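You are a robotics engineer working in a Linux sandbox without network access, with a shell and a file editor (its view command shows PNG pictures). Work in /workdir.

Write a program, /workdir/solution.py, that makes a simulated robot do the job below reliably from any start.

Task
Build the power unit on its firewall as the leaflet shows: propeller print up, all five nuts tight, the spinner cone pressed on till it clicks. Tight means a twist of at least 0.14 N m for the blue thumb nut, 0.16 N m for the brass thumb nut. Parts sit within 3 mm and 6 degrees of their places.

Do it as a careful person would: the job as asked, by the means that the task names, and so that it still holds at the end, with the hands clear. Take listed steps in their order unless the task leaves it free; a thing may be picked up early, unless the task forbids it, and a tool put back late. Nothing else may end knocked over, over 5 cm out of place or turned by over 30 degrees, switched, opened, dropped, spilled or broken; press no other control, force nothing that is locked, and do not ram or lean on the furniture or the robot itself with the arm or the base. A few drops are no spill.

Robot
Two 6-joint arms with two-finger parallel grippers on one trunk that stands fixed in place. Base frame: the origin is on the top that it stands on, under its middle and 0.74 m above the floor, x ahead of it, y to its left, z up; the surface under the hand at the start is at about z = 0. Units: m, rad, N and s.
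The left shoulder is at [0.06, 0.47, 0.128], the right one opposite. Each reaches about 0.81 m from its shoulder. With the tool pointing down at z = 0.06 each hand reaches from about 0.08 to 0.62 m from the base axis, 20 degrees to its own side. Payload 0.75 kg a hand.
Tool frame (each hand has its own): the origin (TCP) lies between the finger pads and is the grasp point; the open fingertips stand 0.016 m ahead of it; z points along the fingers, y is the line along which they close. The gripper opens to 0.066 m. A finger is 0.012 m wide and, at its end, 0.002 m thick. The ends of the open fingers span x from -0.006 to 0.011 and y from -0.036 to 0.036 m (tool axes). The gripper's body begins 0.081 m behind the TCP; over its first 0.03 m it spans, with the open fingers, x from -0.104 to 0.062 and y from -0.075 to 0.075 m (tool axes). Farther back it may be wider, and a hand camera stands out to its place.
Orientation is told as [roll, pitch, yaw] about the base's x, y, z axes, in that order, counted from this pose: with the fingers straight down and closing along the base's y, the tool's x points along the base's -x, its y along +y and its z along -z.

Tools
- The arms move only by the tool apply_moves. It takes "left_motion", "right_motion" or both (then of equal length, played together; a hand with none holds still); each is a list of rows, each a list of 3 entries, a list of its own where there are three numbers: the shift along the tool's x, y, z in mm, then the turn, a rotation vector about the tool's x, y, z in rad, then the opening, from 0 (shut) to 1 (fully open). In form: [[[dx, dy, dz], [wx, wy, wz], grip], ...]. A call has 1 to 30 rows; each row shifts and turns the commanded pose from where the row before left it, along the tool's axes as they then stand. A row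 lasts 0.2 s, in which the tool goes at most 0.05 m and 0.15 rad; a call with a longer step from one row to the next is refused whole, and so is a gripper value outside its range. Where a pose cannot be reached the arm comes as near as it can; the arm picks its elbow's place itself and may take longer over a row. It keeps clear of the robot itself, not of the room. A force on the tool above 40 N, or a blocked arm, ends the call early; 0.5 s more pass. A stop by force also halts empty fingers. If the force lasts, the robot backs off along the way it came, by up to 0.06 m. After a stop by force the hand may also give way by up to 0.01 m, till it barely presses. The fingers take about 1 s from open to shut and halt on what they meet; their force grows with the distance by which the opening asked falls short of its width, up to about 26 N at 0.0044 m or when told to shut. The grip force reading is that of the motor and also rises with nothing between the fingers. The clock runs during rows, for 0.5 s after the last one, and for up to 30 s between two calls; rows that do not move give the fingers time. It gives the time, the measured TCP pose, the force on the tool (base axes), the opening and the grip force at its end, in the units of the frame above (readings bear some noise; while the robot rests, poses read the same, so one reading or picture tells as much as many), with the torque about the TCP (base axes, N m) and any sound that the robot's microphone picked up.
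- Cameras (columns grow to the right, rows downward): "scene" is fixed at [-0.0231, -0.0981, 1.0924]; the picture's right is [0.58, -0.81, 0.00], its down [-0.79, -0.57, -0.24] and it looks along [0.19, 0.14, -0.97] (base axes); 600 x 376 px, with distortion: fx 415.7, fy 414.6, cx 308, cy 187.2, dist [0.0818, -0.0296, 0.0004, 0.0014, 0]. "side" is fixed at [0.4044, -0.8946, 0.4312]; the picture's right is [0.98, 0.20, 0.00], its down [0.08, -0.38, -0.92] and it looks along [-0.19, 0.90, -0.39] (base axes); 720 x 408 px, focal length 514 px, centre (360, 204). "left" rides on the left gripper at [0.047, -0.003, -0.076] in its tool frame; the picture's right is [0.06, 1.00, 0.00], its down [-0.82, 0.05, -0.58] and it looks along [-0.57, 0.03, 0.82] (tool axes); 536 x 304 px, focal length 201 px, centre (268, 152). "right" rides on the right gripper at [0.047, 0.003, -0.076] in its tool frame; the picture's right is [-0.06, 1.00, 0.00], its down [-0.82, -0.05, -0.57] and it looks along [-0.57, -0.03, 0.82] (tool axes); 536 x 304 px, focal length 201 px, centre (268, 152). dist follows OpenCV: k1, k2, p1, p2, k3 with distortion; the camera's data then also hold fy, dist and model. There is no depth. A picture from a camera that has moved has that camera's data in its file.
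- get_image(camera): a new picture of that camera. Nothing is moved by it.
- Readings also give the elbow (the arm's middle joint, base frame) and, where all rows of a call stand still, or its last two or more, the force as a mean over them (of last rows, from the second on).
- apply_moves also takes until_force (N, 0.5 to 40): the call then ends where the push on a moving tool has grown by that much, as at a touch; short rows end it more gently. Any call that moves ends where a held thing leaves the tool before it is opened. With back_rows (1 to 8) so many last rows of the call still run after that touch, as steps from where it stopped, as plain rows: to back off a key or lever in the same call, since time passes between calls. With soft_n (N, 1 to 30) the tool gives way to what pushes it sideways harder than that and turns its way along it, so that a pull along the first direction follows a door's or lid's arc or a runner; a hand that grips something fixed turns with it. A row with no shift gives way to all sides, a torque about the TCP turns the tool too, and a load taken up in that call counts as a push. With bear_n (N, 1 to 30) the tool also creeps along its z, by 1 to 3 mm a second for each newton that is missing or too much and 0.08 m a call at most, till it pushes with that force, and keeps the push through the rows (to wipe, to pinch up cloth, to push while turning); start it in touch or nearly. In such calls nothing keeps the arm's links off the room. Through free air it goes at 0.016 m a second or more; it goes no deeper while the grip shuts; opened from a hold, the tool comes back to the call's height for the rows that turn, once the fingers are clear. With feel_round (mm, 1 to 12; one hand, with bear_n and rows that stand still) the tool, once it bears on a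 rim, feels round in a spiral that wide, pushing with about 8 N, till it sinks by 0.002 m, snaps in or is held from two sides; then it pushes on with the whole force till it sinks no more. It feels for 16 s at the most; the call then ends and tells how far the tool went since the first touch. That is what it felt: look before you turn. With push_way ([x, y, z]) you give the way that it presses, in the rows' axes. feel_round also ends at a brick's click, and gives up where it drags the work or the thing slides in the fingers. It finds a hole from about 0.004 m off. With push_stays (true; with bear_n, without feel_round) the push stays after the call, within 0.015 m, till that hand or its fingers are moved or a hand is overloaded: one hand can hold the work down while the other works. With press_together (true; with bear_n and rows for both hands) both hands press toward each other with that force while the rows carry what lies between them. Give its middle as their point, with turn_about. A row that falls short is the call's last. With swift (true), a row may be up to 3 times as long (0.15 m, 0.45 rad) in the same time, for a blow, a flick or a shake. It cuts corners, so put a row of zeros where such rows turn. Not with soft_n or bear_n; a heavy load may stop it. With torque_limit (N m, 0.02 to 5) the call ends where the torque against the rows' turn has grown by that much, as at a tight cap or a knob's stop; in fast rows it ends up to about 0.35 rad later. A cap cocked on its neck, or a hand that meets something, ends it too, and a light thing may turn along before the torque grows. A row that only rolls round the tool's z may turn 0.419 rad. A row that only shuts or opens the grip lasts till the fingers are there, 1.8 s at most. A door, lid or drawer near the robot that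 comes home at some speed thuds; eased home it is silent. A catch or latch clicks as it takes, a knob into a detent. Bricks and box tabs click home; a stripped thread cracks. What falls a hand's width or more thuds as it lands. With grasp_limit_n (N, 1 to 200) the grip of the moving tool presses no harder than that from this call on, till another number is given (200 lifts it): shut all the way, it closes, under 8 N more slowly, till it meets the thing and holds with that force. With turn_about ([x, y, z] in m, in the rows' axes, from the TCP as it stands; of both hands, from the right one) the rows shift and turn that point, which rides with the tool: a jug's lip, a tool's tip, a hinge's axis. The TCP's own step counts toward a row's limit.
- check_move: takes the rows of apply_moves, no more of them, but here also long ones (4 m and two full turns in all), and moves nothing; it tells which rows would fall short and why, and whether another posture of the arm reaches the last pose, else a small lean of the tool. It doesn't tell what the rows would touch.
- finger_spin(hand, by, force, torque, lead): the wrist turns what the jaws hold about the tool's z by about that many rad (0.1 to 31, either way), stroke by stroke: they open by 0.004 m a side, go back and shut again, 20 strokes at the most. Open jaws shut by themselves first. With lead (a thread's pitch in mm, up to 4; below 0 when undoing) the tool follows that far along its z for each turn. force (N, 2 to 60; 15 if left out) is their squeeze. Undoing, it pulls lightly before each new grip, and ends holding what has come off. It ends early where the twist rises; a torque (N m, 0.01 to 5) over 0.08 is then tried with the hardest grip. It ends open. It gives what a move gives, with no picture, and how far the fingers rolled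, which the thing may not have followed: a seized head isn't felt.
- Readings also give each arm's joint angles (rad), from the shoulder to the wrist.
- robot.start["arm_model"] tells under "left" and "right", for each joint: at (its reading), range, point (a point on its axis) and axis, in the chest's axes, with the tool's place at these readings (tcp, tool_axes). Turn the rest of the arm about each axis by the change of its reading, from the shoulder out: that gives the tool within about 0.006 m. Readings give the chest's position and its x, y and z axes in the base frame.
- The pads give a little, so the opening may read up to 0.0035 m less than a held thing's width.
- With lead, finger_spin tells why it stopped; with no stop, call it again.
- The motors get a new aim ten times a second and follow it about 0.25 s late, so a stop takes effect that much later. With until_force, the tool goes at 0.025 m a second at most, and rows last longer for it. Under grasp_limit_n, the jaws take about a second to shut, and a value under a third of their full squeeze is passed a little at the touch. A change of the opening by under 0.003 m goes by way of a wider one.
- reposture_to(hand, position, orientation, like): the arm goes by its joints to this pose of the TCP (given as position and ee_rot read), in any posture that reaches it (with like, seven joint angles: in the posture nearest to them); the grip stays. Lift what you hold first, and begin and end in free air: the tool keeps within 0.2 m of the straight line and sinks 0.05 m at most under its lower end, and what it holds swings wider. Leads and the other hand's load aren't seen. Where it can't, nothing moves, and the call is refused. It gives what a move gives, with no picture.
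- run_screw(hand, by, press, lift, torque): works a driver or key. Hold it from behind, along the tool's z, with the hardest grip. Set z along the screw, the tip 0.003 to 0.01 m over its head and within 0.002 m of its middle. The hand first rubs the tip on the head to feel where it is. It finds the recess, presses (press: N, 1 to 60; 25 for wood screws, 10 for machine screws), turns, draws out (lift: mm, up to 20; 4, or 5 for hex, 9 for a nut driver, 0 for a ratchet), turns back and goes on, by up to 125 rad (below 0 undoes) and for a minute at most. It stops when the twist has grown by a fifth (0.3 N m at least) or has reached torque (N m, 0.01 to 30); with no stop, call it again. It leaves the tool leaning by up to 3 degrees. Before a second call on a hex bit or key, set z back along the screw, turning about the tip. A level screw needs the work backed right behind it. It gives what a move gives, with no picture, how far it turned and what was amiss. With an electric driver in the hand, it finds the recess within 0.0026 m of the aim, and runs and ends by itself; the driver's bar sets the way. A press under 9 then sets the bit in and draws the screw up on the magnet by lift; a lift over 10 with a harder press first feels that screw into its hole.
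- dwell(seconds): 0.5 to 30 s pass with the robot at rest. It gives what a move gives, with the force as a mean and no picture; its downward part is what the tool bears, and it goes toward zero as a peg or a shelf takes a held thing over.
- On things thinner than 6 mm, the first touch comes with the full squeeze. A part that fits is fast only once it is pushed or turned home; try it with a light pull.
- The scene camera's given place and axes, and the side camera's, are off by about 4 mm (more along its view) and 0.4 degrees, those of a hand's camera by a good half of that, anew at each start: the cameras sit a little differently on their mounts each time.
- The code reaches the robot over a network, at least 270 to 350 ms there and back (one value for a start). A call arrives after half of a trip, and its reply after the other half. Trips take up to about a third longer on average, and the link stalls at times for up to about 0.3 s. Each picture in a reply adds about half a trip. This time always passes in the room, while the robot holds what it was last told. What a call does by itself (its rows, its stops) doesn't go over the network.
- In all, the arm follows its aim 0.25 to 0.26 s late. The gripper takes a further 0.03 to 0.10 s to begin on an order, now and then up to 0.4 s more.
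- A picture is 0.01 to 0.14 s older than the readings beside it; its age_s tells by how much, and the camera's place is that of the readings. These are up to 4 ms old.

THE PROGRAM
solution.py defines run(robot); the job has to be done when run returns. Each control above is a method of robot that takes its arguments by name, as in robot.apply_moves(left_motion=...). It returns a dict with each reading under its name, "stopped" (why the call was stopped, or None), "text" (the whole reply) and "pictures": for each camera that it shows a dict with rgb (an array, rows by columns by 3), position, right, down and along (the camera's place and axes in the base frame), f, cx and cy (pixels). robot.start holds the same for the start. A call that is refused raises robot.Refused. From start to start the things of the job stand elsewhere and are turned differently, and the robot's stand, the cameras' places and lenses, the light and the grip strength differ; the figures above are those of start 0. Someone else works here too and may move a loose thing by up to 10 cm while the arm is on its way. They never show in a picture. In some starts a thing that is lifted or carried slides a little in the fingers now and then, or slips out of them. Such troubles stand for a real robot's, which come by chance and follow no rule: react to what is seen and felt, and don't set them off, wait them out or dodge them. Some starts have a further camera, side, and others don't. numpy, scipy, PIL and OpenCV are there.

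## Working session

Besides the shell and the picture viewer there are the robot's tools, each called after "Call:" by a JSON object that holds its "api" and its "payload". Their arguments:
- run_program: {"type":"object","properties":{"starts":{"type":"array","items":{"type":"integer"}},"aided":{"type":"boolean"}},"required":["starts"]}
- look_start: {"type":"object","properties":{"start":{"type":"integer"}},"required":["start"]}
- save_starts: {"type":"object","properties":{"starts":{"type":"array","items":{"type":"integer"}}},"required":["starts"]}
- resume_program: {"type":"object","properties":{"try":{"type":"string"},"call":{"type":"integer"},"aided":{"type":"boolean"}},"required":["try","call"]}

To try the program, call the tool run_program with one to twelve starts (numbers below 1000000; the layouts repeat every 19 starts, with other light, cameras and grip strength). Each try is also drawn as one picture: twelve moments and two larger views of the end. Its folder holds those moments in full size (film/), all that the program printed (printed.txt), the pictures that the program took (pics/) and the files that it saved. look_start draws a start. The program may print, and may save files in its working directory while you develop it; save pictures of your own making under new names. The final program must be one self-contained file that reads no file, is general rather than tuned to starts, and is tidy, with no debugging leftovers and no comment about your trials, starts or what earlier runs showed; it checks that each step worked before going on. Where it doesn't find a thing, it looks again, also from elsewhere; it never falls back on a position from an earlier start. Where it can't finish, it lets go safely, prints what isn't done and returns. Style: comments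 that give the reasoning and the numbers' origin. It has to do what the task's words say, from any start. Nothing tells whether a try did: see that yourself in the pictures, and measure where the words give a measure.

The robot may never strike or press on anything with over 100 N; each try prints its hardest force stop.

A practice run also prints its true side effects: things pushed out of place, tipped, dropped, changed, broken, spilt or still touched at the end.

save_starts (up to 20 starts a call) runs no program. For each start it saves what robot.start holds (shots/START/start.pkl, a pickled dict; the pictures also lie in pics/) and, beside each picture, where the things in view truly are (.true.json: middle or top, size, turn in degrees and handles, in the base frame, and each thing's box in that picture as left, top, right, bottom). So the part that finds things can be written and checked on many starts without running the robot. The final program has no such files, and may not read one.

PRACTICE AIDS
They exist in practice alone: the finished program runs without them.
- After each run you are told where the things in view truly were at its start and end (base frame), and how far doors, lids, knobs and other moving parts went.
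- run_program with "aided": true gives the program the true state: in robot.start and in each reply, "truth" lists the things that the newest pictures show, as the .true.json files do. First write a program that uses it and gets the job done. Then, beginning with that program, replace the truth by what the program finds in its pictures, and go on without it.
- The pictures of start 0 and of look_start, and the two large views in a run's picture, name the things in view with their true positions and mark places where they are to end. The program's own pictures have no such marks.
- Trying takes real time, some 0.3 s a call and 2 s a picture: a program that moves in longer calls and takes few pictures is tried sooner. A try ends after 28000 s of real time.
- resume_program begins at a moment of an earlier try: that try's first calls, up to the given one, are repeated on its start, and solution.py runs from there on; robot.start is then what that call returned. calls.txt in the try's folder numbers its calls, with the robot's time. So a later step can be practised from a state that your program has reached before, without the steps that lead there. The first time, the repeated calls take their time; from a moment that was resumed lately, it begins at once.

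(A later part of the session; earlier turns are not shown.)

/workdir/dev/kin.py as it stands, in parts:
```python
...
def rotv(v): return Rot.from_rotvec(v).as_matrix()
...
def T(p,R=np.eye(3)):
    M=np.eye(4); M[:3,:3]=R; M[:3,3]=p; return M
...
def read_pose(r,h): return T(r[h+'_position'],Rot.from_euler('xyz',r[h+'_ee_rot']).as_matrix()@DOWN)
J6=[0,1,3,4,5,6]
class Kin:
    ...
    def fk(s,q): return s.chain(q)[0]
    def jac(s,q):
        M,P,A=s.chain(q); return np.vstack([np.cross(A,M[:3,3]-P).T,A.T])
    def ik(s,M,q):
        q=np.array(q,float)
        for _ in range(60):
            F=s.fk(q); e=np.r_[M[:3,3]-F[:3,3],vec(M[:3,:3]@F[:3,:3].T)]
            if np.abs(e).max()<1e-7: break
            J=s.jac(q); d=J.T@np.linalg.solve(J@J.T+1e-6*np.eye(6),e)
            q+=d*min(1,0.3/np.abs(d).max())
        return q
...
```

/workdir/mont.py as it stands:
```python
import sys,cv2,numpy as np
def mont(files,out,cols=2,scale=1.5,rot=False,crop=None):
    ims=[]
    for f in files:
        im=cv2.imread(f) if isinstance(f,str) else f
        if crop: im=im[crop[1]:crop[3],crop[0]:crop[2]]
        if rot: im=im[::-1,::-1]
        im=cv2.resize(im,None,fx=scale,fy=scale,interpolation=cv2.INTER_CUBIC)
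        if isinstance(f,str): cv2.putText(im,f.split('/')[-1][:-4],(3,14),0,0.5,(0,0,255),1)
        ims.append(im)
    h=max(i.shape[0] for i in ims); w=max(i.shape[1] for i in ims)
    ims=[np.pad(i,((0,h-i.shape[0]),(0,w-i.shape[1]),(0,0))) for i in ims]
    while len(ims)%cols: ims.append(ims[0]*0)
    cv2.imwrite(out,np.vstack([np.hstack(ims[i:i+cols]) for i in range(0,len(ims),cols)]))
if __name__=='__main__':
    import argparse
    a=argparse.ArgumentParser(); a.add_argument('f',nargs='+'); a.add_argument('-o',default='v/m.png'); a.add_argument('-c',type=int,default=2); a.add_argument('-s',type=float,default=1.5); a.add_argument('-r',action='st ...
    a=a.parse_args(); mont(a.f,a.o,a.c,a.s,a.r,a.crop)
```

```bash
cd /workdir; cat > dev/a1.py <<'EOF'
import sys; sys.path.insert(0,'/workdir/dev')
from kin import *
import pickle
np.set_printoptions(precision=1,suppress=True,linewidth=200)
import sys
for s in (0,3,8,11):
  log=pickle.load(open(f'runs/003_start{s}/log.pkl','rb'))
  st=log[0][1]
  for h in ('left','right'):
    K=Kin(st,h); E=[];TA=[];DQ=[];FK=[]
    qp=np.array(st[h+'_joint angles'])[J6]
    for i,l in enumerate(log):
        if l[0]!='move': continue
        r=l[2]; q=np.array(r[h+'_joint angles'])[J6]
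        M=read_pose(r,h); FK.append((K.fk(q)[:3,3]-M[:3,3])*1000)
        qc=K.ik(l[1][h],q)
        tau=K.jac(q).T@np.r_[r[h+'_force'],r[h+'_torque']]
        E.append((qc-q)*1000);TA.append(tau);DQ.append((q-qp)*1000);qp=q
        if s==0 and h=='left' and (len(E)<12 or len(E)>31): print(l[1][h][:3,3]*1000,(M[:3,3]-l[1][h][:3,3])*1000,'e',E[-1],'dq',np.round(DQ[-1]).astype(int),'tau*10',tau*10)
    E,TA=np.array(E),np.array(TA)
    out=[]
    for j in range(6):
        a=np.polyfit(TA[:,j],E[:,j],1); out.append('%.2f,%.1f(%.1f)'%(a[0],a[1],np.std(E[:,j]-np.polyval(a,TA[:,j]))))
    print(s,h,out,'\n   e range',np.percentile(E,5,0),np.percentile(E,95,0),'fk',np.abs(FK).max(0))
EOF
python3 dev/a1.py
```

```text
[300. 250. 220.] [ 1.1 -2.4 -2. ] e [ -2.1 -17.   11.4  -1.5  -8.2  -2.9] dq [-130 -211  292    2  -80 -130] tau*10 [  2.4  -2.  -29.1   2.  -16.1   0.2]
[300. 250. 130.] [-0.3 -0.3  7.1] e [-0.1 17.8  5.7 -1.4 -8.3  0.9] dq [  -2   22  249    0 -300   -4] tau*10 [ -3.2 -12.  -15.   -1.   -1.    0.4]
[300. 250. 130.] [1.  0.1 4.4] e [ 3.9 11.8  1.8 -3.   0.9  7.8] dq [  -4    6    4    1   -9 -792] tau*10 [ -3.7 -10.5 -12.8  -3.   -0.2  -0. ]
[300. 250. 130.] [-0.4 -0.7  3.8] e [-0.  10.7 -0.1 -3.6  0.6  1.7] dq [   4    1    2    0    0 -779] tau*10 [ 2.2 -5.6  2.9  0.5  5.5 -0.2]
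[300. 250. 130.] [-0.4 -0.5  3.4] e [-0.1 10.6 -0.  -2.9 -0.  -1.7] dq [   0    0    0   -1    0 -782] tau*10 [ 0.9 -6.4 -4.4  0.1  1.4  0.2]
[300. 250. 130.] [-0.1 -0.2  2.8] e [-0.1 10.8 -0.2 -2.   0.9  4.8] dq [   0    0    0    0    0 1564] tau*10 [-2.  -4.2 -3.  -1.1 -0.4  0.1]
[300. 250. 130.] [-0.2  0.   2.5] e [-0.2  8.8 -1.2 -1.2  0.1  8.2] dq [   0    2    1    0    0 1567] tau*10 [ 0.4  0.2  9.7 -0.2  5.4 -0.2]
[200. 350. 130.] [ 1.5 -2.6  0.1] e [-3.5 -0.7  1.6 -2.5 12.3  0.6] dq [ -30 -475  430    1   40 -811] tau*10 [  0.3  -4.  -26.6   1.3 -17.3   0.4]
[200. 200. 130.] [-5.1  3.8 -0.3] e [-14.7  19.  -20.5   5.7   4.5 -11.7] dq [ 395  397 -335   -8  -52  396] tau*10 [-2.8  6.  30.6 -1.  17.9 -0.1]
[150. 180. 130.] [ 0.1  3.5 -0.4] e [ -1.2  12.4 -14.8   7.6   4.6  -6.7] dq [ 164    5   -4   -2    0 -351] tau*10 [-0.8  7.3 29.2 -0.4 16.3  0.2]
[450. 350. 130.] [-3.7 -0.5  0. ] e [  0.5   9.6 -13.5  -7.6   4.2  -2.3] dq [ -973   330  -410    14    82 -1499] tau*10 [ 5.9 10.6 34.5  3.1 17.   0.1]
[300. 170. 140.] [ 4.8  5.9 -5.4] e [ 25.   20.4 -46.8 -12.   58.8  85.6] dq [ 307  275 -141  -16 -150 -552] tau*10 [ 0.9  7.4 28.8  0.1 18.1 -0.1]
[302. 170. 140.] [ 4.2  3.6 -5.7] e [ 21.   17.4 -43.1 -12.   60.2  88.6] dq [ 0  7 -9  0  0 -7] tau*10 [ 0.9  6.1 30.1  0.1 16.4  0.3]
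[304. 170. 140.] [ 4.2  3.1 -5.1] e [ 21.   17.4 -41.4 -14.   61.5  87.6] dq [-4  4 -7  2  0 -3] tau*10 [ 0.6  6.  29.3 -0.4 15.3 -0.1]
[306. 170. 140.] [ 4.1  2.5 -5.7] e [ 18.   16.4 -41.7 -14.   62.8  87.6] dq [-1  5 -5  0  0 -4] tau*10 [ 0.4  5.7 30.7  0.1 16.8  0.3]
[308. 170. 140.] [ 4.8  2.7 -6. ] e [ 20.   13.4 -40.1 -14.   62.2  88.6] dq [-6  7 -7  0  2 -5] tau*10 [ 0.6  7.6 32.   0.2 16.3  0.4]
[310. 170. 140.] [ 4.5  2.2 -5.8] e [ 19.   13.4 -38.6 -14.   61.6  88.6] dq [-3  4 -7  0  2 -4] tau*10 [ 2.6  8.8 29.8  0.9 14.2  0.2]
[314. 170. 140.] [ 5.2  2.4 -5.7] e [ 20.2  13.6 -36.6 -14.   59.5  88.8] dq [ -9   8 -13   0   5  -8] tau*10 [-0.1  6.6 28.  -0.8 14.3  0. ]
[318. 170. 140.] [ 4.9  1.2 -5.9] e [ 19.5   8.8 -33.8 -14.   59.4  86.1] dq [ -7  13 -14   0   3  -5] tau*10 [ 1.5 12.6 34.8  0.4 16.1 -0.1]
[316. 170. 140.] [ 7.1  1.1 -5.8] e [ 23.3   4.7 -27.2 -14.   57.9  90. ] dq [ 0  0 -1  0  0  0] tau*10 [ 0.5  0.6  7.3 -0.   3.5  0.1]
[314. 170. 140.] [ 8.6  0.7 -5.7] e [ 23.2   0.6 -21.6 -14.   56.5  93.8] dq [4 0 0 0 0 0] tau*10 [-2.4  1.3 -1.1 -1.9 -2.3 -0.3]
[312. 170. 140.] [ 7.9  0.5 -7.4] e [ 24.1  -3.5 -23.1 -14.   55.   92.7] dq [3 0 7 0 0 5] tau*10 [ -2.3 -10.4 -23.   -1.6  -8.8  -0.6]
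[310. 170. 140.] [ 8.7  0.1 -7.8] e [ 24.   -7.6 -18.6 -14.   53.6  95.6] dq [4 0 1 0 0 1] tau*10 [ -2.6  -6.5 -25.5  -1.  -14.2  -0.4]
[308. 170. 140.] [ 8.2 -0.1 -9.4] e [ 23.   -9.6 -19.1 -14.   52.2  93.6] dq [ 5 -2  6  0  0  6] tau*10 [  0.7  -7.5 -28.4   0.8 -14.6   0.1]
[304. 170. 140.] [  8.2   0.9 -12.7] e [ 26.  -17.6 -22.4 -14.   52.5  94.6] dq [ 5  0 14  0 -3  7] tau*10 [ -0.5  -4.9 -31.1  -0.5 -17.2  -0.2]
[300. 170. 140.] [  7.9   1.2 -12.4] e [ 25.  -14.6 -21.8 -14.   53.8  94.6] dq [  9 -11  10   0  -4   8] tau*10 [ -6.8  -3.5 -32.3  -3.6 -18.3  -0.8]
[296. 170. 140.] [  7.7   1.5 -13. ] e [ 24.2 -14.4 -25.4 -14.   56.3  95.8] dq [ 9 -8 14  0 -5  7] tau*10 [ -0.7  -2.  -31.4  -0.3 -18.6  -0.1]
[300. 170. 140.] [  5.    2.6 -13.2] e [ 22.   -6.6 -35.8 -14.   58.8  88.6] dq [-6  0  0  0  0 -1] tau*10 [-0.9  6.8  4.1 -0.2 -0.1  0.2]
[300. 172. 140.] [  5.8   1.2 -12.9] e [ 21.8 -11.5 -29.3 -14.   57.2  89.4] dq [-3  0  0  0  0 -4] tau*10 [ 0.5  3.2 -7.1  0.8 -6.4  0.5]
[300. 174. 140.] [  6.9   0.1 -12.8] e [ 20.5 -16.4 -22.8 -14.   55.7  89.1] dq [-2  0  0  0  0 -3] tau*10 [ -2.9  -3.1 -22.7  -1.2 -12.5   0.4]
[300. 176. 140.] [  6.9   0.1 -13.4] e [ 22.2 -17.3 -23.4 -14.   56.1  89.8] dq [-5 -4  7  0 -2 -4] tau*10 [ -2.   -2.7 -31.2  -0.7 -17.7   0. ]
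[300. 178. 140.] [  7.1  -0.1 -12.6] e [ 22.8 -17.2 -22.  -14.   54.6  89.4] dq [-4 -5  5  0  0 -3] tau*10 [  2.2  -2.9 -31.3   1.3 -17.9   0.3]
[300. 180. 140.] [  7.2   0.1 -12.8] e [ 22.4 -17.  -21.7 -14.   54.1  92.1] dq [-3 -5  6  0 -1 -6] tau*10 [  3.   -4.  -31.3   1.1 -17.3  -0.3]
[300. 184. 140.] [  7.5  -0.4 -13.7] e [ 20.6 -19.7 -22.1 -14.   57.2  92.2] dq [-5 -7 13  0 -6 -7] tau*10 [ -0.2  -6.5 -32.8   0.3 -17.1   0.4]
[300. 188. 140.] [  8.3  -0.1 -13.5] e [ 24.7 -20.3 -20.7 -16.   55.5  93.3] dq [-11  -9  11   2  -1  -8] tau*10 [  0.2  -1.  -28.    0.3 -16.2   0.2]
[300. 186. 140.] [  8.2   2.1 -13.5] e [ 28.2 -15.5 -26.9 -16.   56.8  96.8] dq [0 0 0 0 0 0] tau*10 [ -0.1   4.  -11.6  -0.1  -8.5  -0.3]
[300. 184. 140.] [  7.    2.9 -13.2] e [ 27.6 -10.7 -33.1 -16.   58.2  98.2] dq [4 0 0 0 0 2] tau*10 [-6.3  8.5  7.8 -3.8  1.4 -0.5]
[300. 182. 140.] [  6.3   4.1 -12.9] e [ 26.   -5.9 -39.4 -16.   59.7  96.7] dq [5 0 0 0 0 5] tau*10 [-1.5 14.1 23.  -1.3  7.9 -0.3]
[300. 180. 140.] [  6.7   4.2 -11.2] e [ 27.4   1.  -38.7 -16.   61.1  99.1] dq [ 2 -2 -7  0  0  1] tau*10 [-1.8 12.8 22.6 -1.6  7.3 -0.4]
[300. 178. 140.] [ 6.8  3.9 -9. ] e [ 27.8   5.8 -38.  -16.   61.6  98.4] dq [ 3  0 -7  0  1  4] tau*10 [-1.6 10.7 27.3 -1.2 11.2 -0.2]
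[300. 174. 140.] [ 7.1  4.4 -6. ] e [ 29.5  13.6 -40.8 -14.   62.7 100.1] dq [  5   2 -10  -2   2   5] tau*10 [-0.9  9.7 33.9 -1.  16.3 -0.5]
[300. 170. 140.] [ 6.7  4.2 -6.6] e [ 27.   13.4 -40.8 -14.   63.8  97.6] dq [  9  10 -13   0   2   9] tau*10 [-1.7  7.1 30.  -1.2 15.   0.1]
[300. 166. 140.] [ 5.9  3.1 -5.3] e [ 24.5  16.3 -39.  -14.   62.1  94.1] dq [  9   7 -15   0   5  10] tau*10 [-2.1  8.4 30.  -0.8 15.2  0.3]
[300. 170. 140.] [ 6.7 -0.2 -5.5] e [ 20.    6.4 -25.8 -14.   56.8  88.6] dq [-2  0  0  0  2 -1] tau*10 [ -0.8  -8.4 -17.4  -0.2  -7.5  -0.1]
[300. 170. 142.] [ 6.5  0.1 -7.7] e [ 20.    4.7 -30.5 -14.   63.2  88.6] dq [0 0 0 0 0 0] tau*10 [ 4.6  1.3 -3.4  2.3 -4.8  0.1]
[300. 170. 144.] [ 6.6  1.8 -9.5] e [ 23.    3.1 -35.2 -14.   62.5  90.6] dq [-3  0  0  0  7 -2] tau*10 [1.8 5.2 6.6 1.2 0.2 0.2]
[300. 170. 146.] [  6.3   2.3 -11.3] e [ 23.    1.4 -39.9 -14.   65.9  90.6] dq [0 0 0 0 3 0] tau*10 [ 2.6  3.7  2.6  1.3 -2.1 -0.1]
[300. 170. 148.] [  5.3   3.5 -12.7] e [ 23.   -0.2 -42.7 -14.   63.3  90.6] dq [ 0  0 -2  0  9  0] tau*10 [ 0.6 11.6 18.6 -0.   5.  -0.1]
[300. 170. 150.] [  5.2   3.8 -14.1] e [ 23.   -1.7 -45.5 -14.   64.6  90.6] dq [ 0  0 -2  0  5  0] tau*10 [-0.9 16.9 22.3 -0.4  4.7  0.3]
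[300. 170. 154.] [  4.8   4.2 -15.9] e [ 23.   -4.7 -48.3 -14.   64.4  90.6] dq [ 0  0 -7  0 13  0] tau*10 [-0.1 17.5 21.4 -0.2  3.9  0.1]
[300. 170. 158.] [  5.4   3.5 -15.9] e [ 23.   -7.5 -44.2 -14.   63.2  90.6] dq [  0   0 -14   0  14   0] tau*10 [-0.8 17.7 21.7 -0.4  4.  -0. ]
[300. 170. 156.] [  5.4   3.5 -13.5] e [ 23.   -6.1 -39.2 -14.   55.8  90.6] dq [0 0 0 0 1 0] tau*10 [ 1.9 10.5  5.6  1.2 -1.   0. ]
[300. 170. 154.] [  6.    2.8 -11.4] e [ 23.   -3.7 -34.3 -14.   54.4  90.6] dq [ 0 -1  0  0 -5  0] tau*10 [ -0.5   0.6 -11.1   0.1  -5.8   0. ]
[300. 170. 152.] [ 6.8  1.8 -9.5] e [ 23.   -2.2 -29.4 -14.   55.   90.6] dq [ 0  0  0  0 -7  0] tau*10 [  0.8  -3.  -18.2   0.5  -8.8   0.1]
[300. 170. 150.] [ 7.2  1.1 -8.5] e [ 23.   -0.7 -29.5 -14.   58.6  90.6] dq [  0   0   5   0 -10   0] tau*10 [ -1.4  -9.1 -23.6  -0.4  -9.6   0. ]
[300. 170. 148.] [ 7.4  0.8 -6.7] e [ 23.    0.8 -26.7 -14.   56.3  90.6] dq [ 0  0  2  0 -4  0] tau*10 [ -0.1  -7.3 -17.2   0.5  -6.    0.2]
[300. 170. 144.] [ 7.2  1.3 -6.1] e [ 23.    4.1 -28.2 -14.   57.5  90.6] dq [  0   0  11   0 -14   0] tau*10 [ -0.4 -10.2 -21.1  -0.1  -7.4   0.3]
[300. 170. 140.] [ 7.6  1.  -3.3] e [ 23.    7.4 -23.8 -14.   53.8  90.6] dq [ 0  0  5  0 -9  0] tau*10 [ -0.7 -11.2 -18.6  -0.2  -5.1  -0.1]
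[300. 170. 136.] [ 7.8  0.4 -1.4] e [ 23.   11.  -19.7 -14.   53.2  90.6] dq [  0   0   5   0 -12   0] tau*10 [  0.7 -13.7 -19.8   1.   -4.8   0.2]
[300. 170. 140.] [ 7.4  0.8 -5.8] e [ 23.    7.4 -30.8 -14.   63.8  90.6] dq [0 0 2 0 2 0] tau*10 [-0.  -0.7  2.3  0.3 -0.1  0.2]
0 left ['5.74,18.9(15.0)', '4.46,-3.4(14.9)', '-2.90,-21.2(14.6)', '-5.64,-11.4(8.0)', '-1.25,41.4(26.9)', '-66.13,68.8(43.5)'] 
   e range [ -2.3 -33.5 -43.1 -25.5  -5.4  -3. ] [ 52.2  17.4   4.8   4.6  63.8 126.4] fk [0.8 0.6 0.9]
0 right ['-1.01,0.5(3.0)', '0.30,0.6(14.0)', '-2.80,-6.6(3.9)', '-3.21,-0.2(3.9)', '2.05,4.5(3.2)', '-78.34,1.8(4.6)'] 
   e range [ -3.9 -18.6 -17.2  -7.8  -3.   -5.6] [ 5.2 20.7  3.9  2.1 10.4 10.3] fk [0.6 0.7 0.8]
3 left ['6.16,20.8(17.3)', '3.78,-2.0(14.2)', '-2.51,-26.8(16.0)', '-6.28,-14.0(9.6)', '-1.59,50.1(30.2)', '-263.66,76.8(50.5)'] 
   e range [ -3.1 -28.4 -46.3 -34.6  -0.6  -6.2] [ 63.3  16.7   3.    2.7  83.4 149.4] fk [0.7 0.6 0.8]
3 right ['-4.16,2.7(3.5)', '-0.20,-0.5(12.1)', '-2.63,-3.6(6.3)', '-0.23,-2.3(2.8)', '1.39,1.1(5.9)', '-62.64,3.2(4.6)'] 
   e range [ -3.  -18.6 -14.8  -6.6 -10.4  -3.1] [ 8.  16.9  6.2  1.7  8.7 12.4] fk [0.7 0.5 0.6]
8 left ['3.84,20.4(16.5)', '4.50,-3.2(17.2)', '-3.30,-25.9(17.7)', '-13.23,-13.5(9.7)', '0.04,50.5(33.1)', '-212.76,82.0(51.7)'] 
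   e range [ -3.2 -36.  -49.8 -34.5  -8.5  -2.7] [ 59.2  19.1   8.6   2.2  76.1 149.2] fk [0.7 0.7 0.8]
8 right ['-3.68,-4.1(3.1)', '1.11,-8.4(12.5)', '-3.95,-4.9(6.4)', '1.05,14.1(3.0)', '2.94,2.9(5.6)', '-63.18,-5.3(4.0)'] 
   e range [ -9.  -25.7 -20.    8.3 -12.7 -12.5] [ 1.1  8.9 12.8 16.1 11.2  1.3] fk [0.8 0.6 0.8]
11 left ['-6.08,-0.9(3.2)', '5.08,-7.1(12.1)', '-2.71,0.0(4.7)', '0.54,5.3(3.2)', '1.36,-0.8(4.7)', '-67.05,-3.2(4.8)'] 
   e range [ -5.3 -24.7 -11.4  -0.6  -8.2 -10.6] [ 3.9 12.4 10.9  7.7  5.5  4.4] fk [0.6 0.5 0.7]
11 right ['24.82,63.7(48.7)', '-3.03,-3.7(21.9)', '-6.23,-64.7(46.7)', '-34.74,-50.8(37.3)', '12.98,138.5(100.5)', '1561.07,241.3(179.2)'] 
   e range [  -1.8  -26.5 -118.8  -79.9   -3.3    2.2] [104.2  20.7   7.9   0.9 222.7 390.1] fk [0.7 0.8 0.8]
```

```bash
cd /workdir; cat > dev/a2.py <<'EOF'
import sys; sys.path.insert(0,'/workdir/dev')
from kin import *
import pickle
np.set_printoptions(precision=3,suppress=True,linewidth=200)
for s,h in ((0,'left'),(11,'right')):
  log=pickle.load(open(f'runs/003_start{s}/log.pkl','rb'))
  st=log[0][1]; K=Kin(st,h); n=0
  for l in log:
    if l[0]!='move': continue
    n+=1
    r=l[2]; q=np.array(r[h+'_joint angles'])[J6]
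    ex=[x for x in r['text'].split('\n') if not x.split(':')[0] in st]
    if 18<n<33: print(n,r['t'],l[1][h][:3,3],q,((K.ik(l[1][h],q)-q)*1000).round(),ex)
EOF
python3 dev/a2.py
```

```text
19 58.1 [0.3 0.3 0.2] [ 0.609 -0.197  1.881  0.01   1.468  0.604] [  7. -12.  12. -10. -11.  11.] ["left joints allow a turn about the tool's z of: [3.665, -2.443]", "right joints allow a turn about the tool's z of: [2.443, -3.665]"]
20 60.6 [0.327 0.02  0.2  ] [1.033 0.66  0.665 0.002 1.817 1.028] [ 2.  6. -5. -1. -1.  7.] ["left joints allow a turn about the tool's z of: [4.014, -1.92]"]
21 62.5 [0.307 0.02  0.14 ] [1.066 0.606 1.014 0.002 1.552 1.063] [  3. -29.   5.  -1.  -5.   5.] ["left joints allow a turn about the tool's z of: [4.014, -1.92]"]
22 65.3 [0.327 0.02  0.12 ] [ 1.042  0.62   1.009 -0.005  1.518  0.168] [-7.  5. -7.  5. -2. -6.] ["left joints allow a turn about the tool's z of: [3.142, -2.793]"]
23 68.0 [0.297 0.02  0.11 ] [ 1.086  0.593  1.136 -0.005  1.438 -0.48 ] [  0. -27.   0.   5.   2.  -5.] ["left joints allow a turn about the tool's z of: [2.443, -3.491]"]
24 70.4 [0.327 0.03  0.13 ] [1.019 0.998 0.307 0.037 2.145 0.087] [-12.   7.   0.  17.  31.  70.] ['left hand out of reach, approached as far as the arm can: row 6 (row 6: joint 5 at its end (1 is at the shoulder); short by 0.004 m and 0.07 rad)', "left joints allow a turn about the tool's z of: [3.142, -2.967]"]
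25 73.7 [0.3 0.3 0.2] [ 0.565 -0.171  1.899  0.026  1.398  0.489] [ 51. -38.  -6. -26.  59. 126.] ["left joints allow a turn about the tool's z of: [3.491, -2.443]"]
26 76.1 [0.3 0.3 0.2] [ 0.564 -0.173  1.901  0.026  1.398  0.489] [ 52. -36.  -8. -26.  59. 126.] ["right joints allow a turn about the tool's z of: [1.92, -4.014]"]
27 77.9 [0.3 0.3 0.2] [ 0.564 -0.173  1.902  0.026  1.398  0.489] [ 52. -36.  -9. -26.  59. 126.] ["right joints allow a turn about the tool's z of: [1.92, -4.014]"]
28 80.7 [0.3 0.3 0.2] [ 0.564 -0.175  1.904  0.026  1.396  0.489] [ 52. -34. -11. -26.  61. 126.] ["right joints allow a turn about the tool's z of: [2.793, -3.142]"]
29 83.2 [0.3 0.3 0.2] [ 0.564 -0.175  1.904  0.026  1.396  0.489] [ 52. -34. -11. -26.  61. 126.] ["right joints allow a turn about the tool's z of: [3.491, -2.443]"]
30 85.9 [0.3 0.3 0.2] [ 0.564 -0.176  1.906  0.028  1.396  0.489] [ 52. -33. -13. -28.  61. 126.] ["right joints allow a turn about the tool's z of: [2.793, -3.142]"]
31 88.8 [0.3 0.3 0.2] [ 0.564 -0.176  1.906  0.028  1.396  0.489] [ 52. -33. -13. -28.  61. 126.] ["right joints allow a turn about the tool's z of: [2.443, -3.665]"]
32 91.2 [0.3  0.17 0.14] [ 0.871  0.099  1.765  0.012  1.246 -0.063] [ 25.  20. -47. -12.  59.  86.] ["left joints allow a turn about the tool's z of: [2.967, -3.142]", "right joints allow a turn about the tool's z of: [2.967, -2.967]"]
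19 64.0 [ 0.3 -0.3  0.2] [ 0.616 -0.197  1.883  0.012  1.461  0.611] [  0. -11.  10. -11.  -3.   4.] ["left joints allow a turn about the tool's z of: [3.665, -2.443]", "right joints allow a turn about the tool's z of: [2.443, -3.665]"]
20 66.2 [ 0.3 -0.3  0.2] [ 0.618 -0.197  1.885  0.01   1.461  0.613] [ -2. -11.   8.  -9.  -3.   2.] ["left joints allow a turn about the tool's z of: [4.014, -1.92]"]
21 68.2 [ 0.3 -0.3  0.2] [ 0.618 -0.199  1.885  0.01   1.461  0.613] [-2. -9.  8. -9. -3.  2.] ["left joints allow a turn about the tool's z of: [4.014, -1.92]"]
22 71.2 [ 0.3 -0.3  0.2] [ 0.618 -0.199  1.885  0.01   1.461  0.613] [-2. -9.  8. -9. -3.  2.] ["left joints allow a turn about the tool's z of: [3.142, -2.793]"]
23 74.0 [ 0.3 -0.3  0.2] [ 0.618 -0.201  1.885  0.01   1.461  0.613] [-2. -7.  8. -9. -3.  2.] ["left joints allow a turn about the tool's z of: [2.443, -3.491]"]
24 76.8 [ 0.3 -0.3  0.2] [ 0.618 -0.201  1.887  0.01   1.461  0.613] [-2. -7.  6. -9. -3.  2.] ["left joints allow a turn about the tool's z of: [3.142, -2.967]"]
25 80.0 [ 0.3 -0.3  0.2] [ 0.618 -0.202  1.887  0.01   1.461  0.613] [-2. -6.  6. -9. -3.  2.] ["left joints allow a turn about the tool's z of: [3.665, -2.443]"]
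26 82.5 [0.327 0.01  0.2  ] [1.058 0.86  0.291 0.    1.99  1.052] [ 5.  8. -0.  1. -7. 10.] ['right hand out of reach, approached as far as the arm can: row 8 (row 8: the arm is stretched; short by 0.006 m and 0.0 rad)', "right joints allow a turn about the tool's z of: [1.92, -4.014]"]
27 84.7 [0.307 0.01  0.14 ] [1.091 0.705 0.845 0.    1.618 1.087] [  4.   5. -62.   1.  30.   8.] ["right joints allow a turn about the tool's z of: [1.92, -4.014]"]
28 87.7 [0.327 0.01  0.12 ] [ 1.065  0.71   0.829 -0.003  1.587  0.188] [ -2.  49. -68.   3.  35.   2.] ["right joints allow a turn about the tool's z of: [2.793, -3.142]"]
29 90.5 [0.297 0.01  0.11 ] [ 1.108  0.686  0.976 -0.005  1.504 -0.457] [  4.  -2. -45.   5.  23.  -2.] ["right joints allow a turn about the tool's z of: [3.491, -2.443]"]
30 92.9 [ 0.327 -0.     0.13 ] [ 1.072  1.026  0.248  0.01   2.089 -0.065] [-38.  21.   0.  51. 103. 249.] ['right hand out of reach, approached as far as the arm can: row 5 (row 5: the arm is stretched; short by 0.006 m and 0.122 rad)', "right joints allow a turn about the tool's z of: [2.967, -2.967]"]
31 96.4 [ 0.3 -0.3  0.2] [ 0.438 -0.065  1.913  0.113  1.232  0.148] [ 178. -143.  -20. -112.  226.  467.] ["right joints allow a turn about the tool's z of: [2.793, -3.142]"]
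32 98.8 [ 0.3  -0.17  0.14] [ 0.794  0.11   1.831  0.08   1.091 -0.361] [ 102.    9. -113.  -80.  214.  384.] ["left joints allow a turn about the tool's z of: [2.967, -2.967]", "right joints allow a turn about the tool's z of: [3.316, -2.618]"]
```

```bash
cd /workdir; cat > dev/a3.py <<'EOF'
import sys; sys.path.insert(0,'/workdir/dev'); sys.path.insert(0,'/workdir')
from kin import *
import pickle,cv2
from mont import mont
def rect(p,c,z=0.012,res=0.001,ex=(0.22,0.5)):
    u=np.arange(-ex[1],ex[1],res); v=np.arange(-ex[0],ex[0],res)
    Y,X=np.meshgrid(c[1]-u,c[0]-v)
    D=np.stack([X,Y,0*X+z],-1)-p['position']
    a=D@p['along']; x=D@p['right']/a*p['f']+p['cx']; y=D@p['down']/a*p['f']+p['cy']
    x[a<0]=-9
    return cv2.remap(p['rgb'][:,:,::-1],x.astype('f4'),y.astype('f4'),cv2.INTER_CUBIC)
log=pickle.load(open('runs/003_start3/log.pkl','rb'))
pics=[l for l in log if l[0]=='pic']
mont([rect(pics[i][2],(0.307,-0.01)) for i in (0,1,36,37)],'v/m.png',2,0.9)
mont([pics[i][2]['rgb'][:,:,::-1].copy() for i in (36,37,38,39,41,43)],'v/m2.png',2,1.5)
EOF
python3 dev/a3.py
```

```text
(no output)
```

View /workdir/v/m.png

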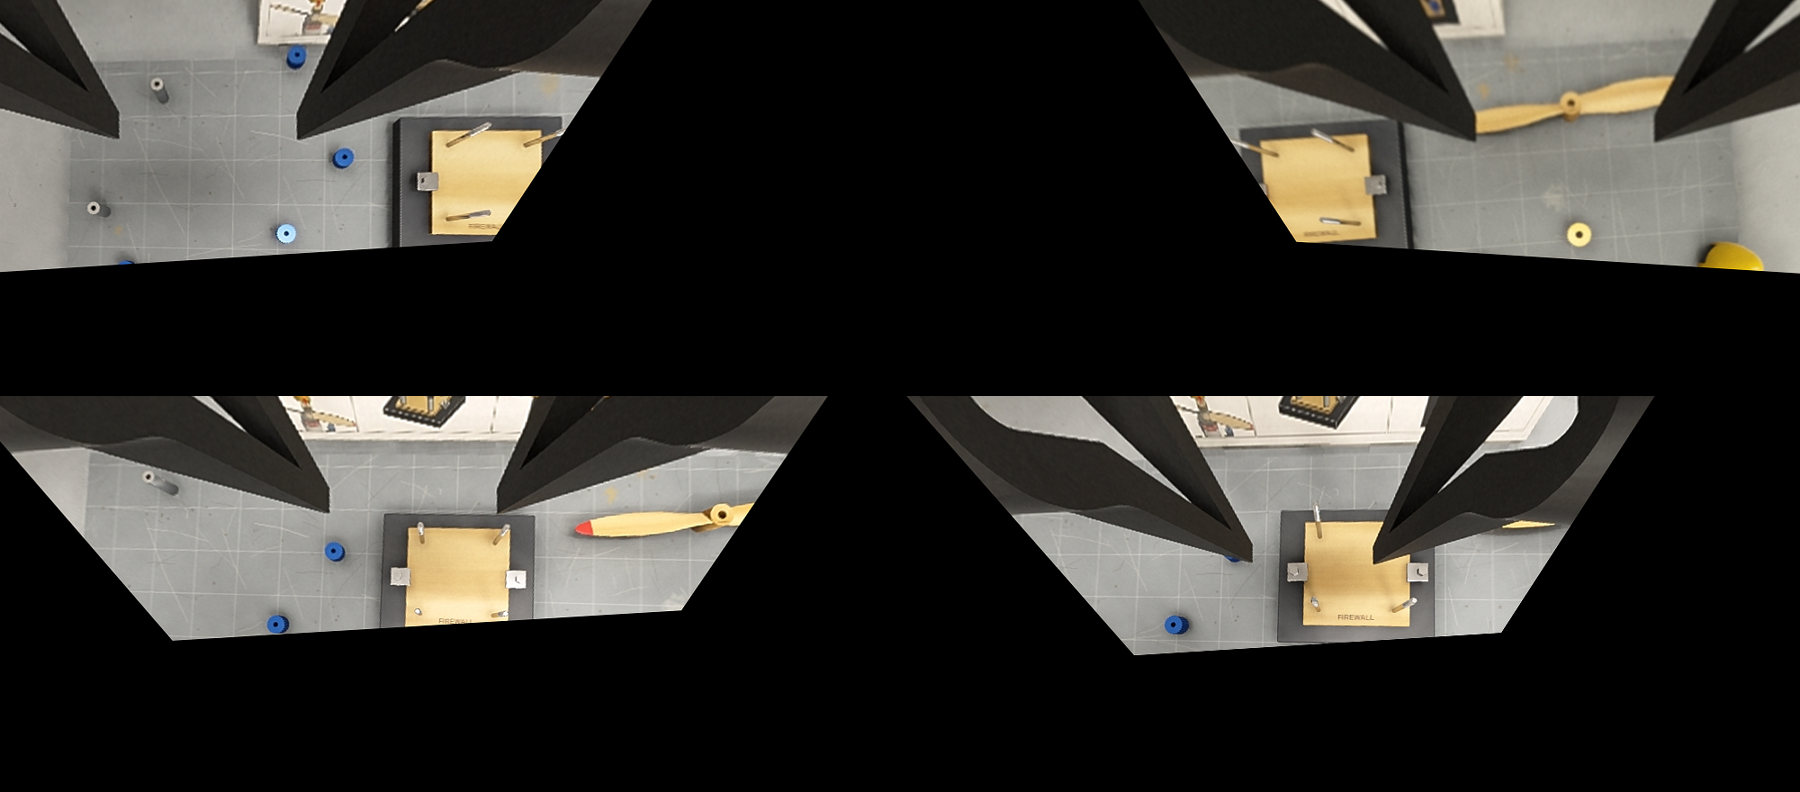

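View /workdir/v/m2.png

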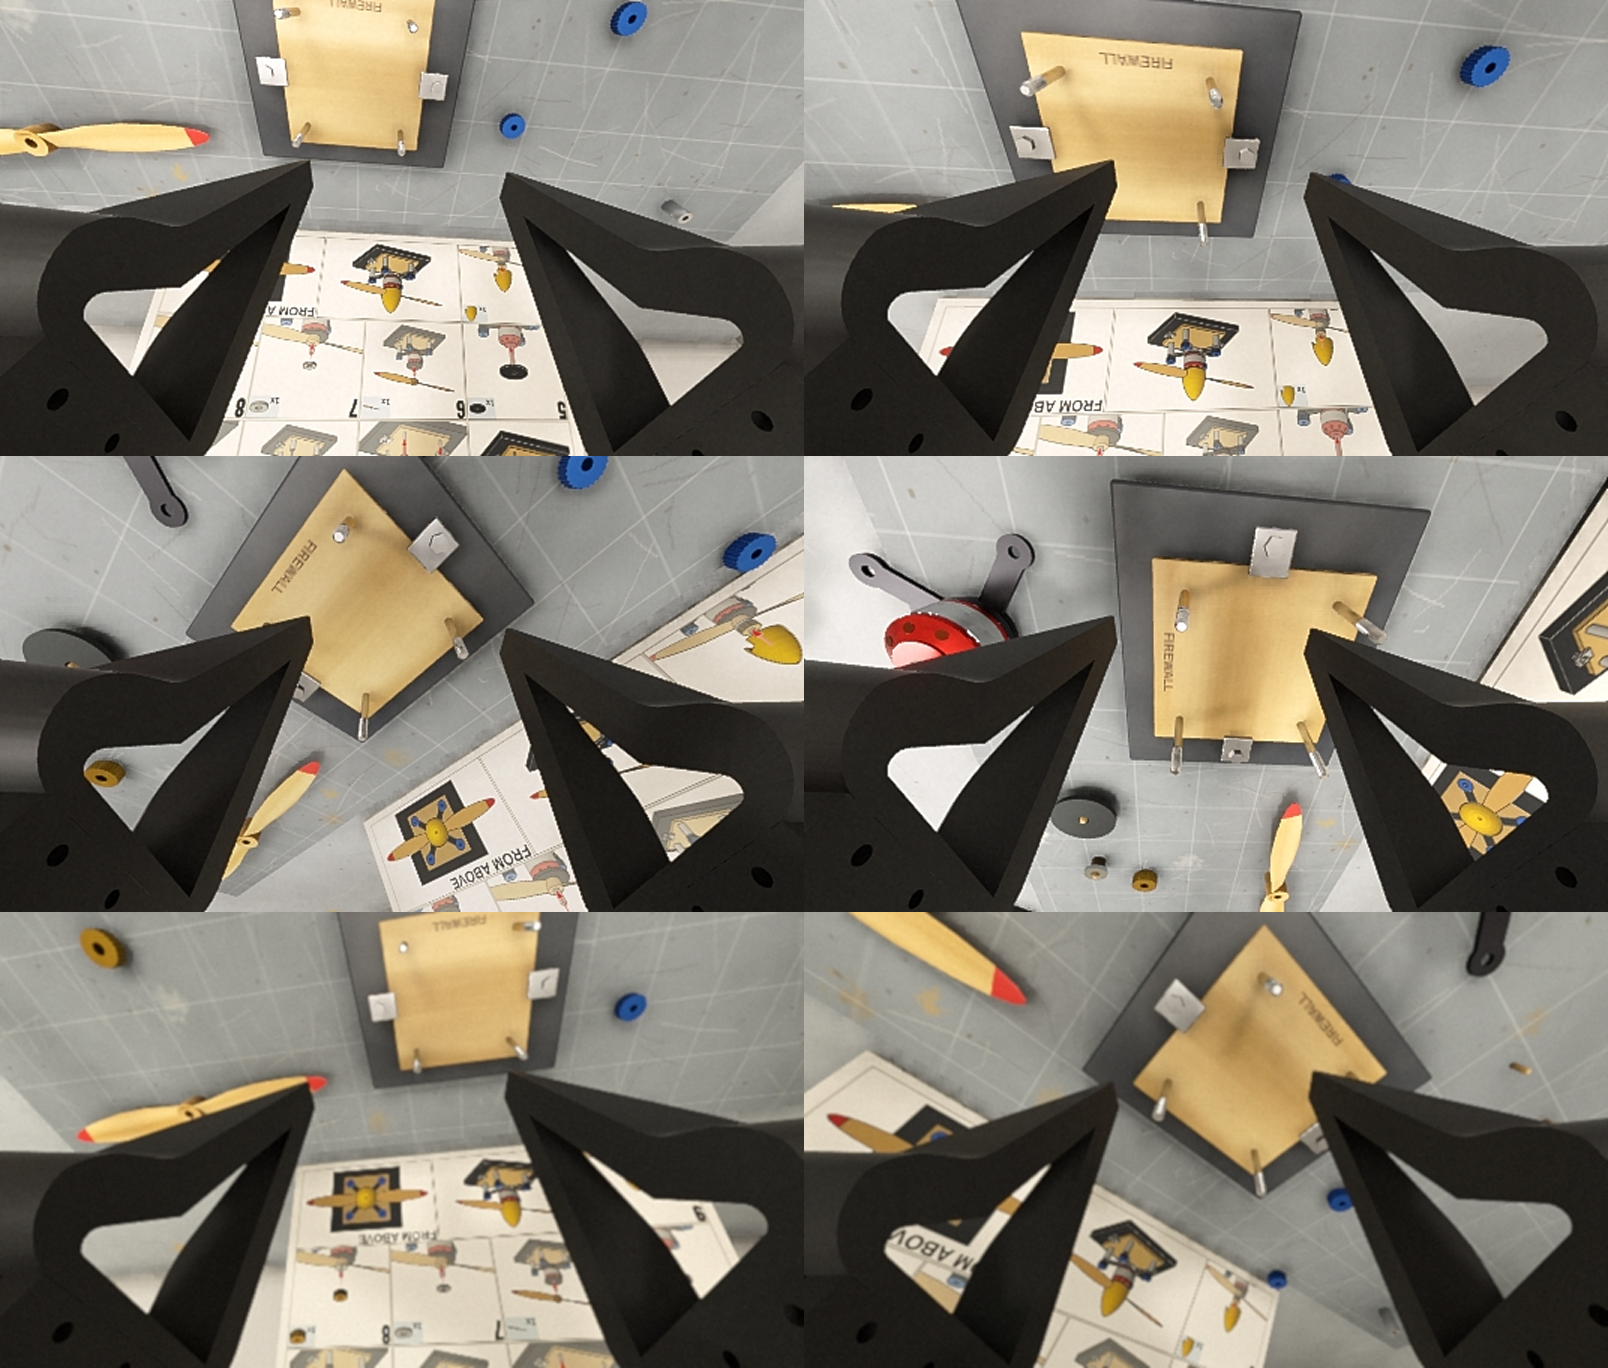

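```bash
cd /workdir; cat > dev/trk.py <<'EOF'
from kin import *
import cv2
def cam_of(p): return T(p['position'],Rot.from_matrix(np.array([p['right'],p['down'],p['along']]).T).as_matrix())
def proj(C,P,f=201.,c=(268.,152.)):
    D=(P-C[:3,3])@C[:3,:3]; z=np.maximum(D[...,2:],1e-3)
    return D[...,:2]/z*f+np.array(c)-0.5
def samp(im,uv):
    sh=uv.shape[:-1]; u=uv.reshape(-1,2).astype('f4')
    n=len(u); pad=(-n)%1024; u=np.vstack([u,np.zeros((pad,2),'f4')]).reshape(-1,1024,2)
    o=cv2.remap(im,u,None,cv2.INTER_LINEAR,borderValue=0)
    return o.reshape((-1,)+im.shape[2:])[:n].reshape(sh+im.shape[2:])
def nudge(C,x,about=None):
    about=C[:3,3] if about is None else about
    R=rotv(x[3:]); return T(about-R@about+x[:3],R)@C
def ridge(rgb):
    g=np.log(rgb.astype('f4').mean(2)+8)
    a=cv2.GaussianBlur(g,(0,0),0.8)
    r=a-cv2.morphologyEx(a,cv2.MORPH_OPEN,np.ones((9,9),np.uint8))
    r-=cv2.blur(r,(15,15))
    f=cv2.GaussianBlur(rgb.astype('f4'),(0,0),1); 
    m=f.mean(2); ch=np.log(f+8); ch=ch-ch.mean(2,keepdims=True)
    ok=(m>65)&(np.abs(ch).max(2)<0.13)
    ok=cv2.erode(ok.astype('u1'),np.ones((7,7),'u1'))
    return np.clip(r,-0.06,0.06)*ok,ok
def grid_pts(b,off,step=0.01):
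    P=[];D=[]
    for x in np.arange(-4,5)*0.05+off[0]:
        if abs(x)<0.16:
            for y in np.arange(-0.43,0.431,step): P.append((x,y));D.append((0,1,0))
    for y in np.arange(-10,11)*0.05+off[1]:
        if abs(y)<0.435:
            for x in np.arange(-0.155,0.156,step): P.append((x,y));D.append((1,0,0))
    P=np.array(P);D=np.array(D,float)
    k=~((abs(P[:,0]-0.02)<0.08)&(abs(P[:,1])<0.09))
    return np.c_[P[k]+b[:2],np.full(k.sum(),0.012)],D[k]
EOF
cat > dev/a4.py <<'EOF'
import sys; sys.path.insert(0,'/workdir/dev'); sys.path.insert(0,'/workdir')
from trk import *
import pickle
from mont import mont
# grid phase from the fixed cameras and from hand pictures
for s in (0,3,8,11):
    log=pickle.load(open(f'runs/003_start{s}/log.pkl','rb')); st=log[0][1]
    b=np.array([t for t in st['truth'] if 'board' in t['name']][0]['centre'])
    p=st['pictures']['scene']; C=cam_of(p)
    xs=np.arange(-.2,.2,.001); ys=np.arange(-.47,.47,.001)
    X,Y=np.meshgrid(xs+b[0],ys+b[1],indexing='ij'); P=np.stack([X,Y,0*X+.012],-1)
    K=np.array([[p['f'],0,p['cx']-.5],[0,p['fy'],p['cy']-.5],[0,0,1]])
    uv=cv2.projectPoints(((P-C[:3,3])@C[:3,:3]).reshape(-1,3),np.zeros(3),np.zeros(3),K,p['dist'])[0].reshape(X.shape+(2,))
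    im=samp(p['rgb'],uv); 
    if s==8: cv2.imwrite('v/m.png',cv2.resize(im[::-1,::-1,::-1],None,fx=1.5,fy=1.5))
    r=samp(ridge(p['rgb'])[0],uv)[40:-40,40:-40]
    for a,c in ((r.mean(1),xs[40:-40]),(r.mean(0),ys[40:-40])):
        per=np.arange(0.045,0.056,0.0001); z=np.array([(a*np.exp(2j*np.pi*c/q)).sum() for q in per]); i=abs(z).argmax()
        print(s,per[i].round(4),(np.angle(z[i])/2/np.pi*per[i]).round(4))
EOF
python3 dev/a4.py
```

```text
0 0.0529 0.004
0 0.0499 0.0027
3 0.0477 -0.0092
3 0.0497 0.0025
8 0.0497 -0.0093
8 0.0499 0.0082
11 0.0512 0.0026
11 0.0503 0.0027
```

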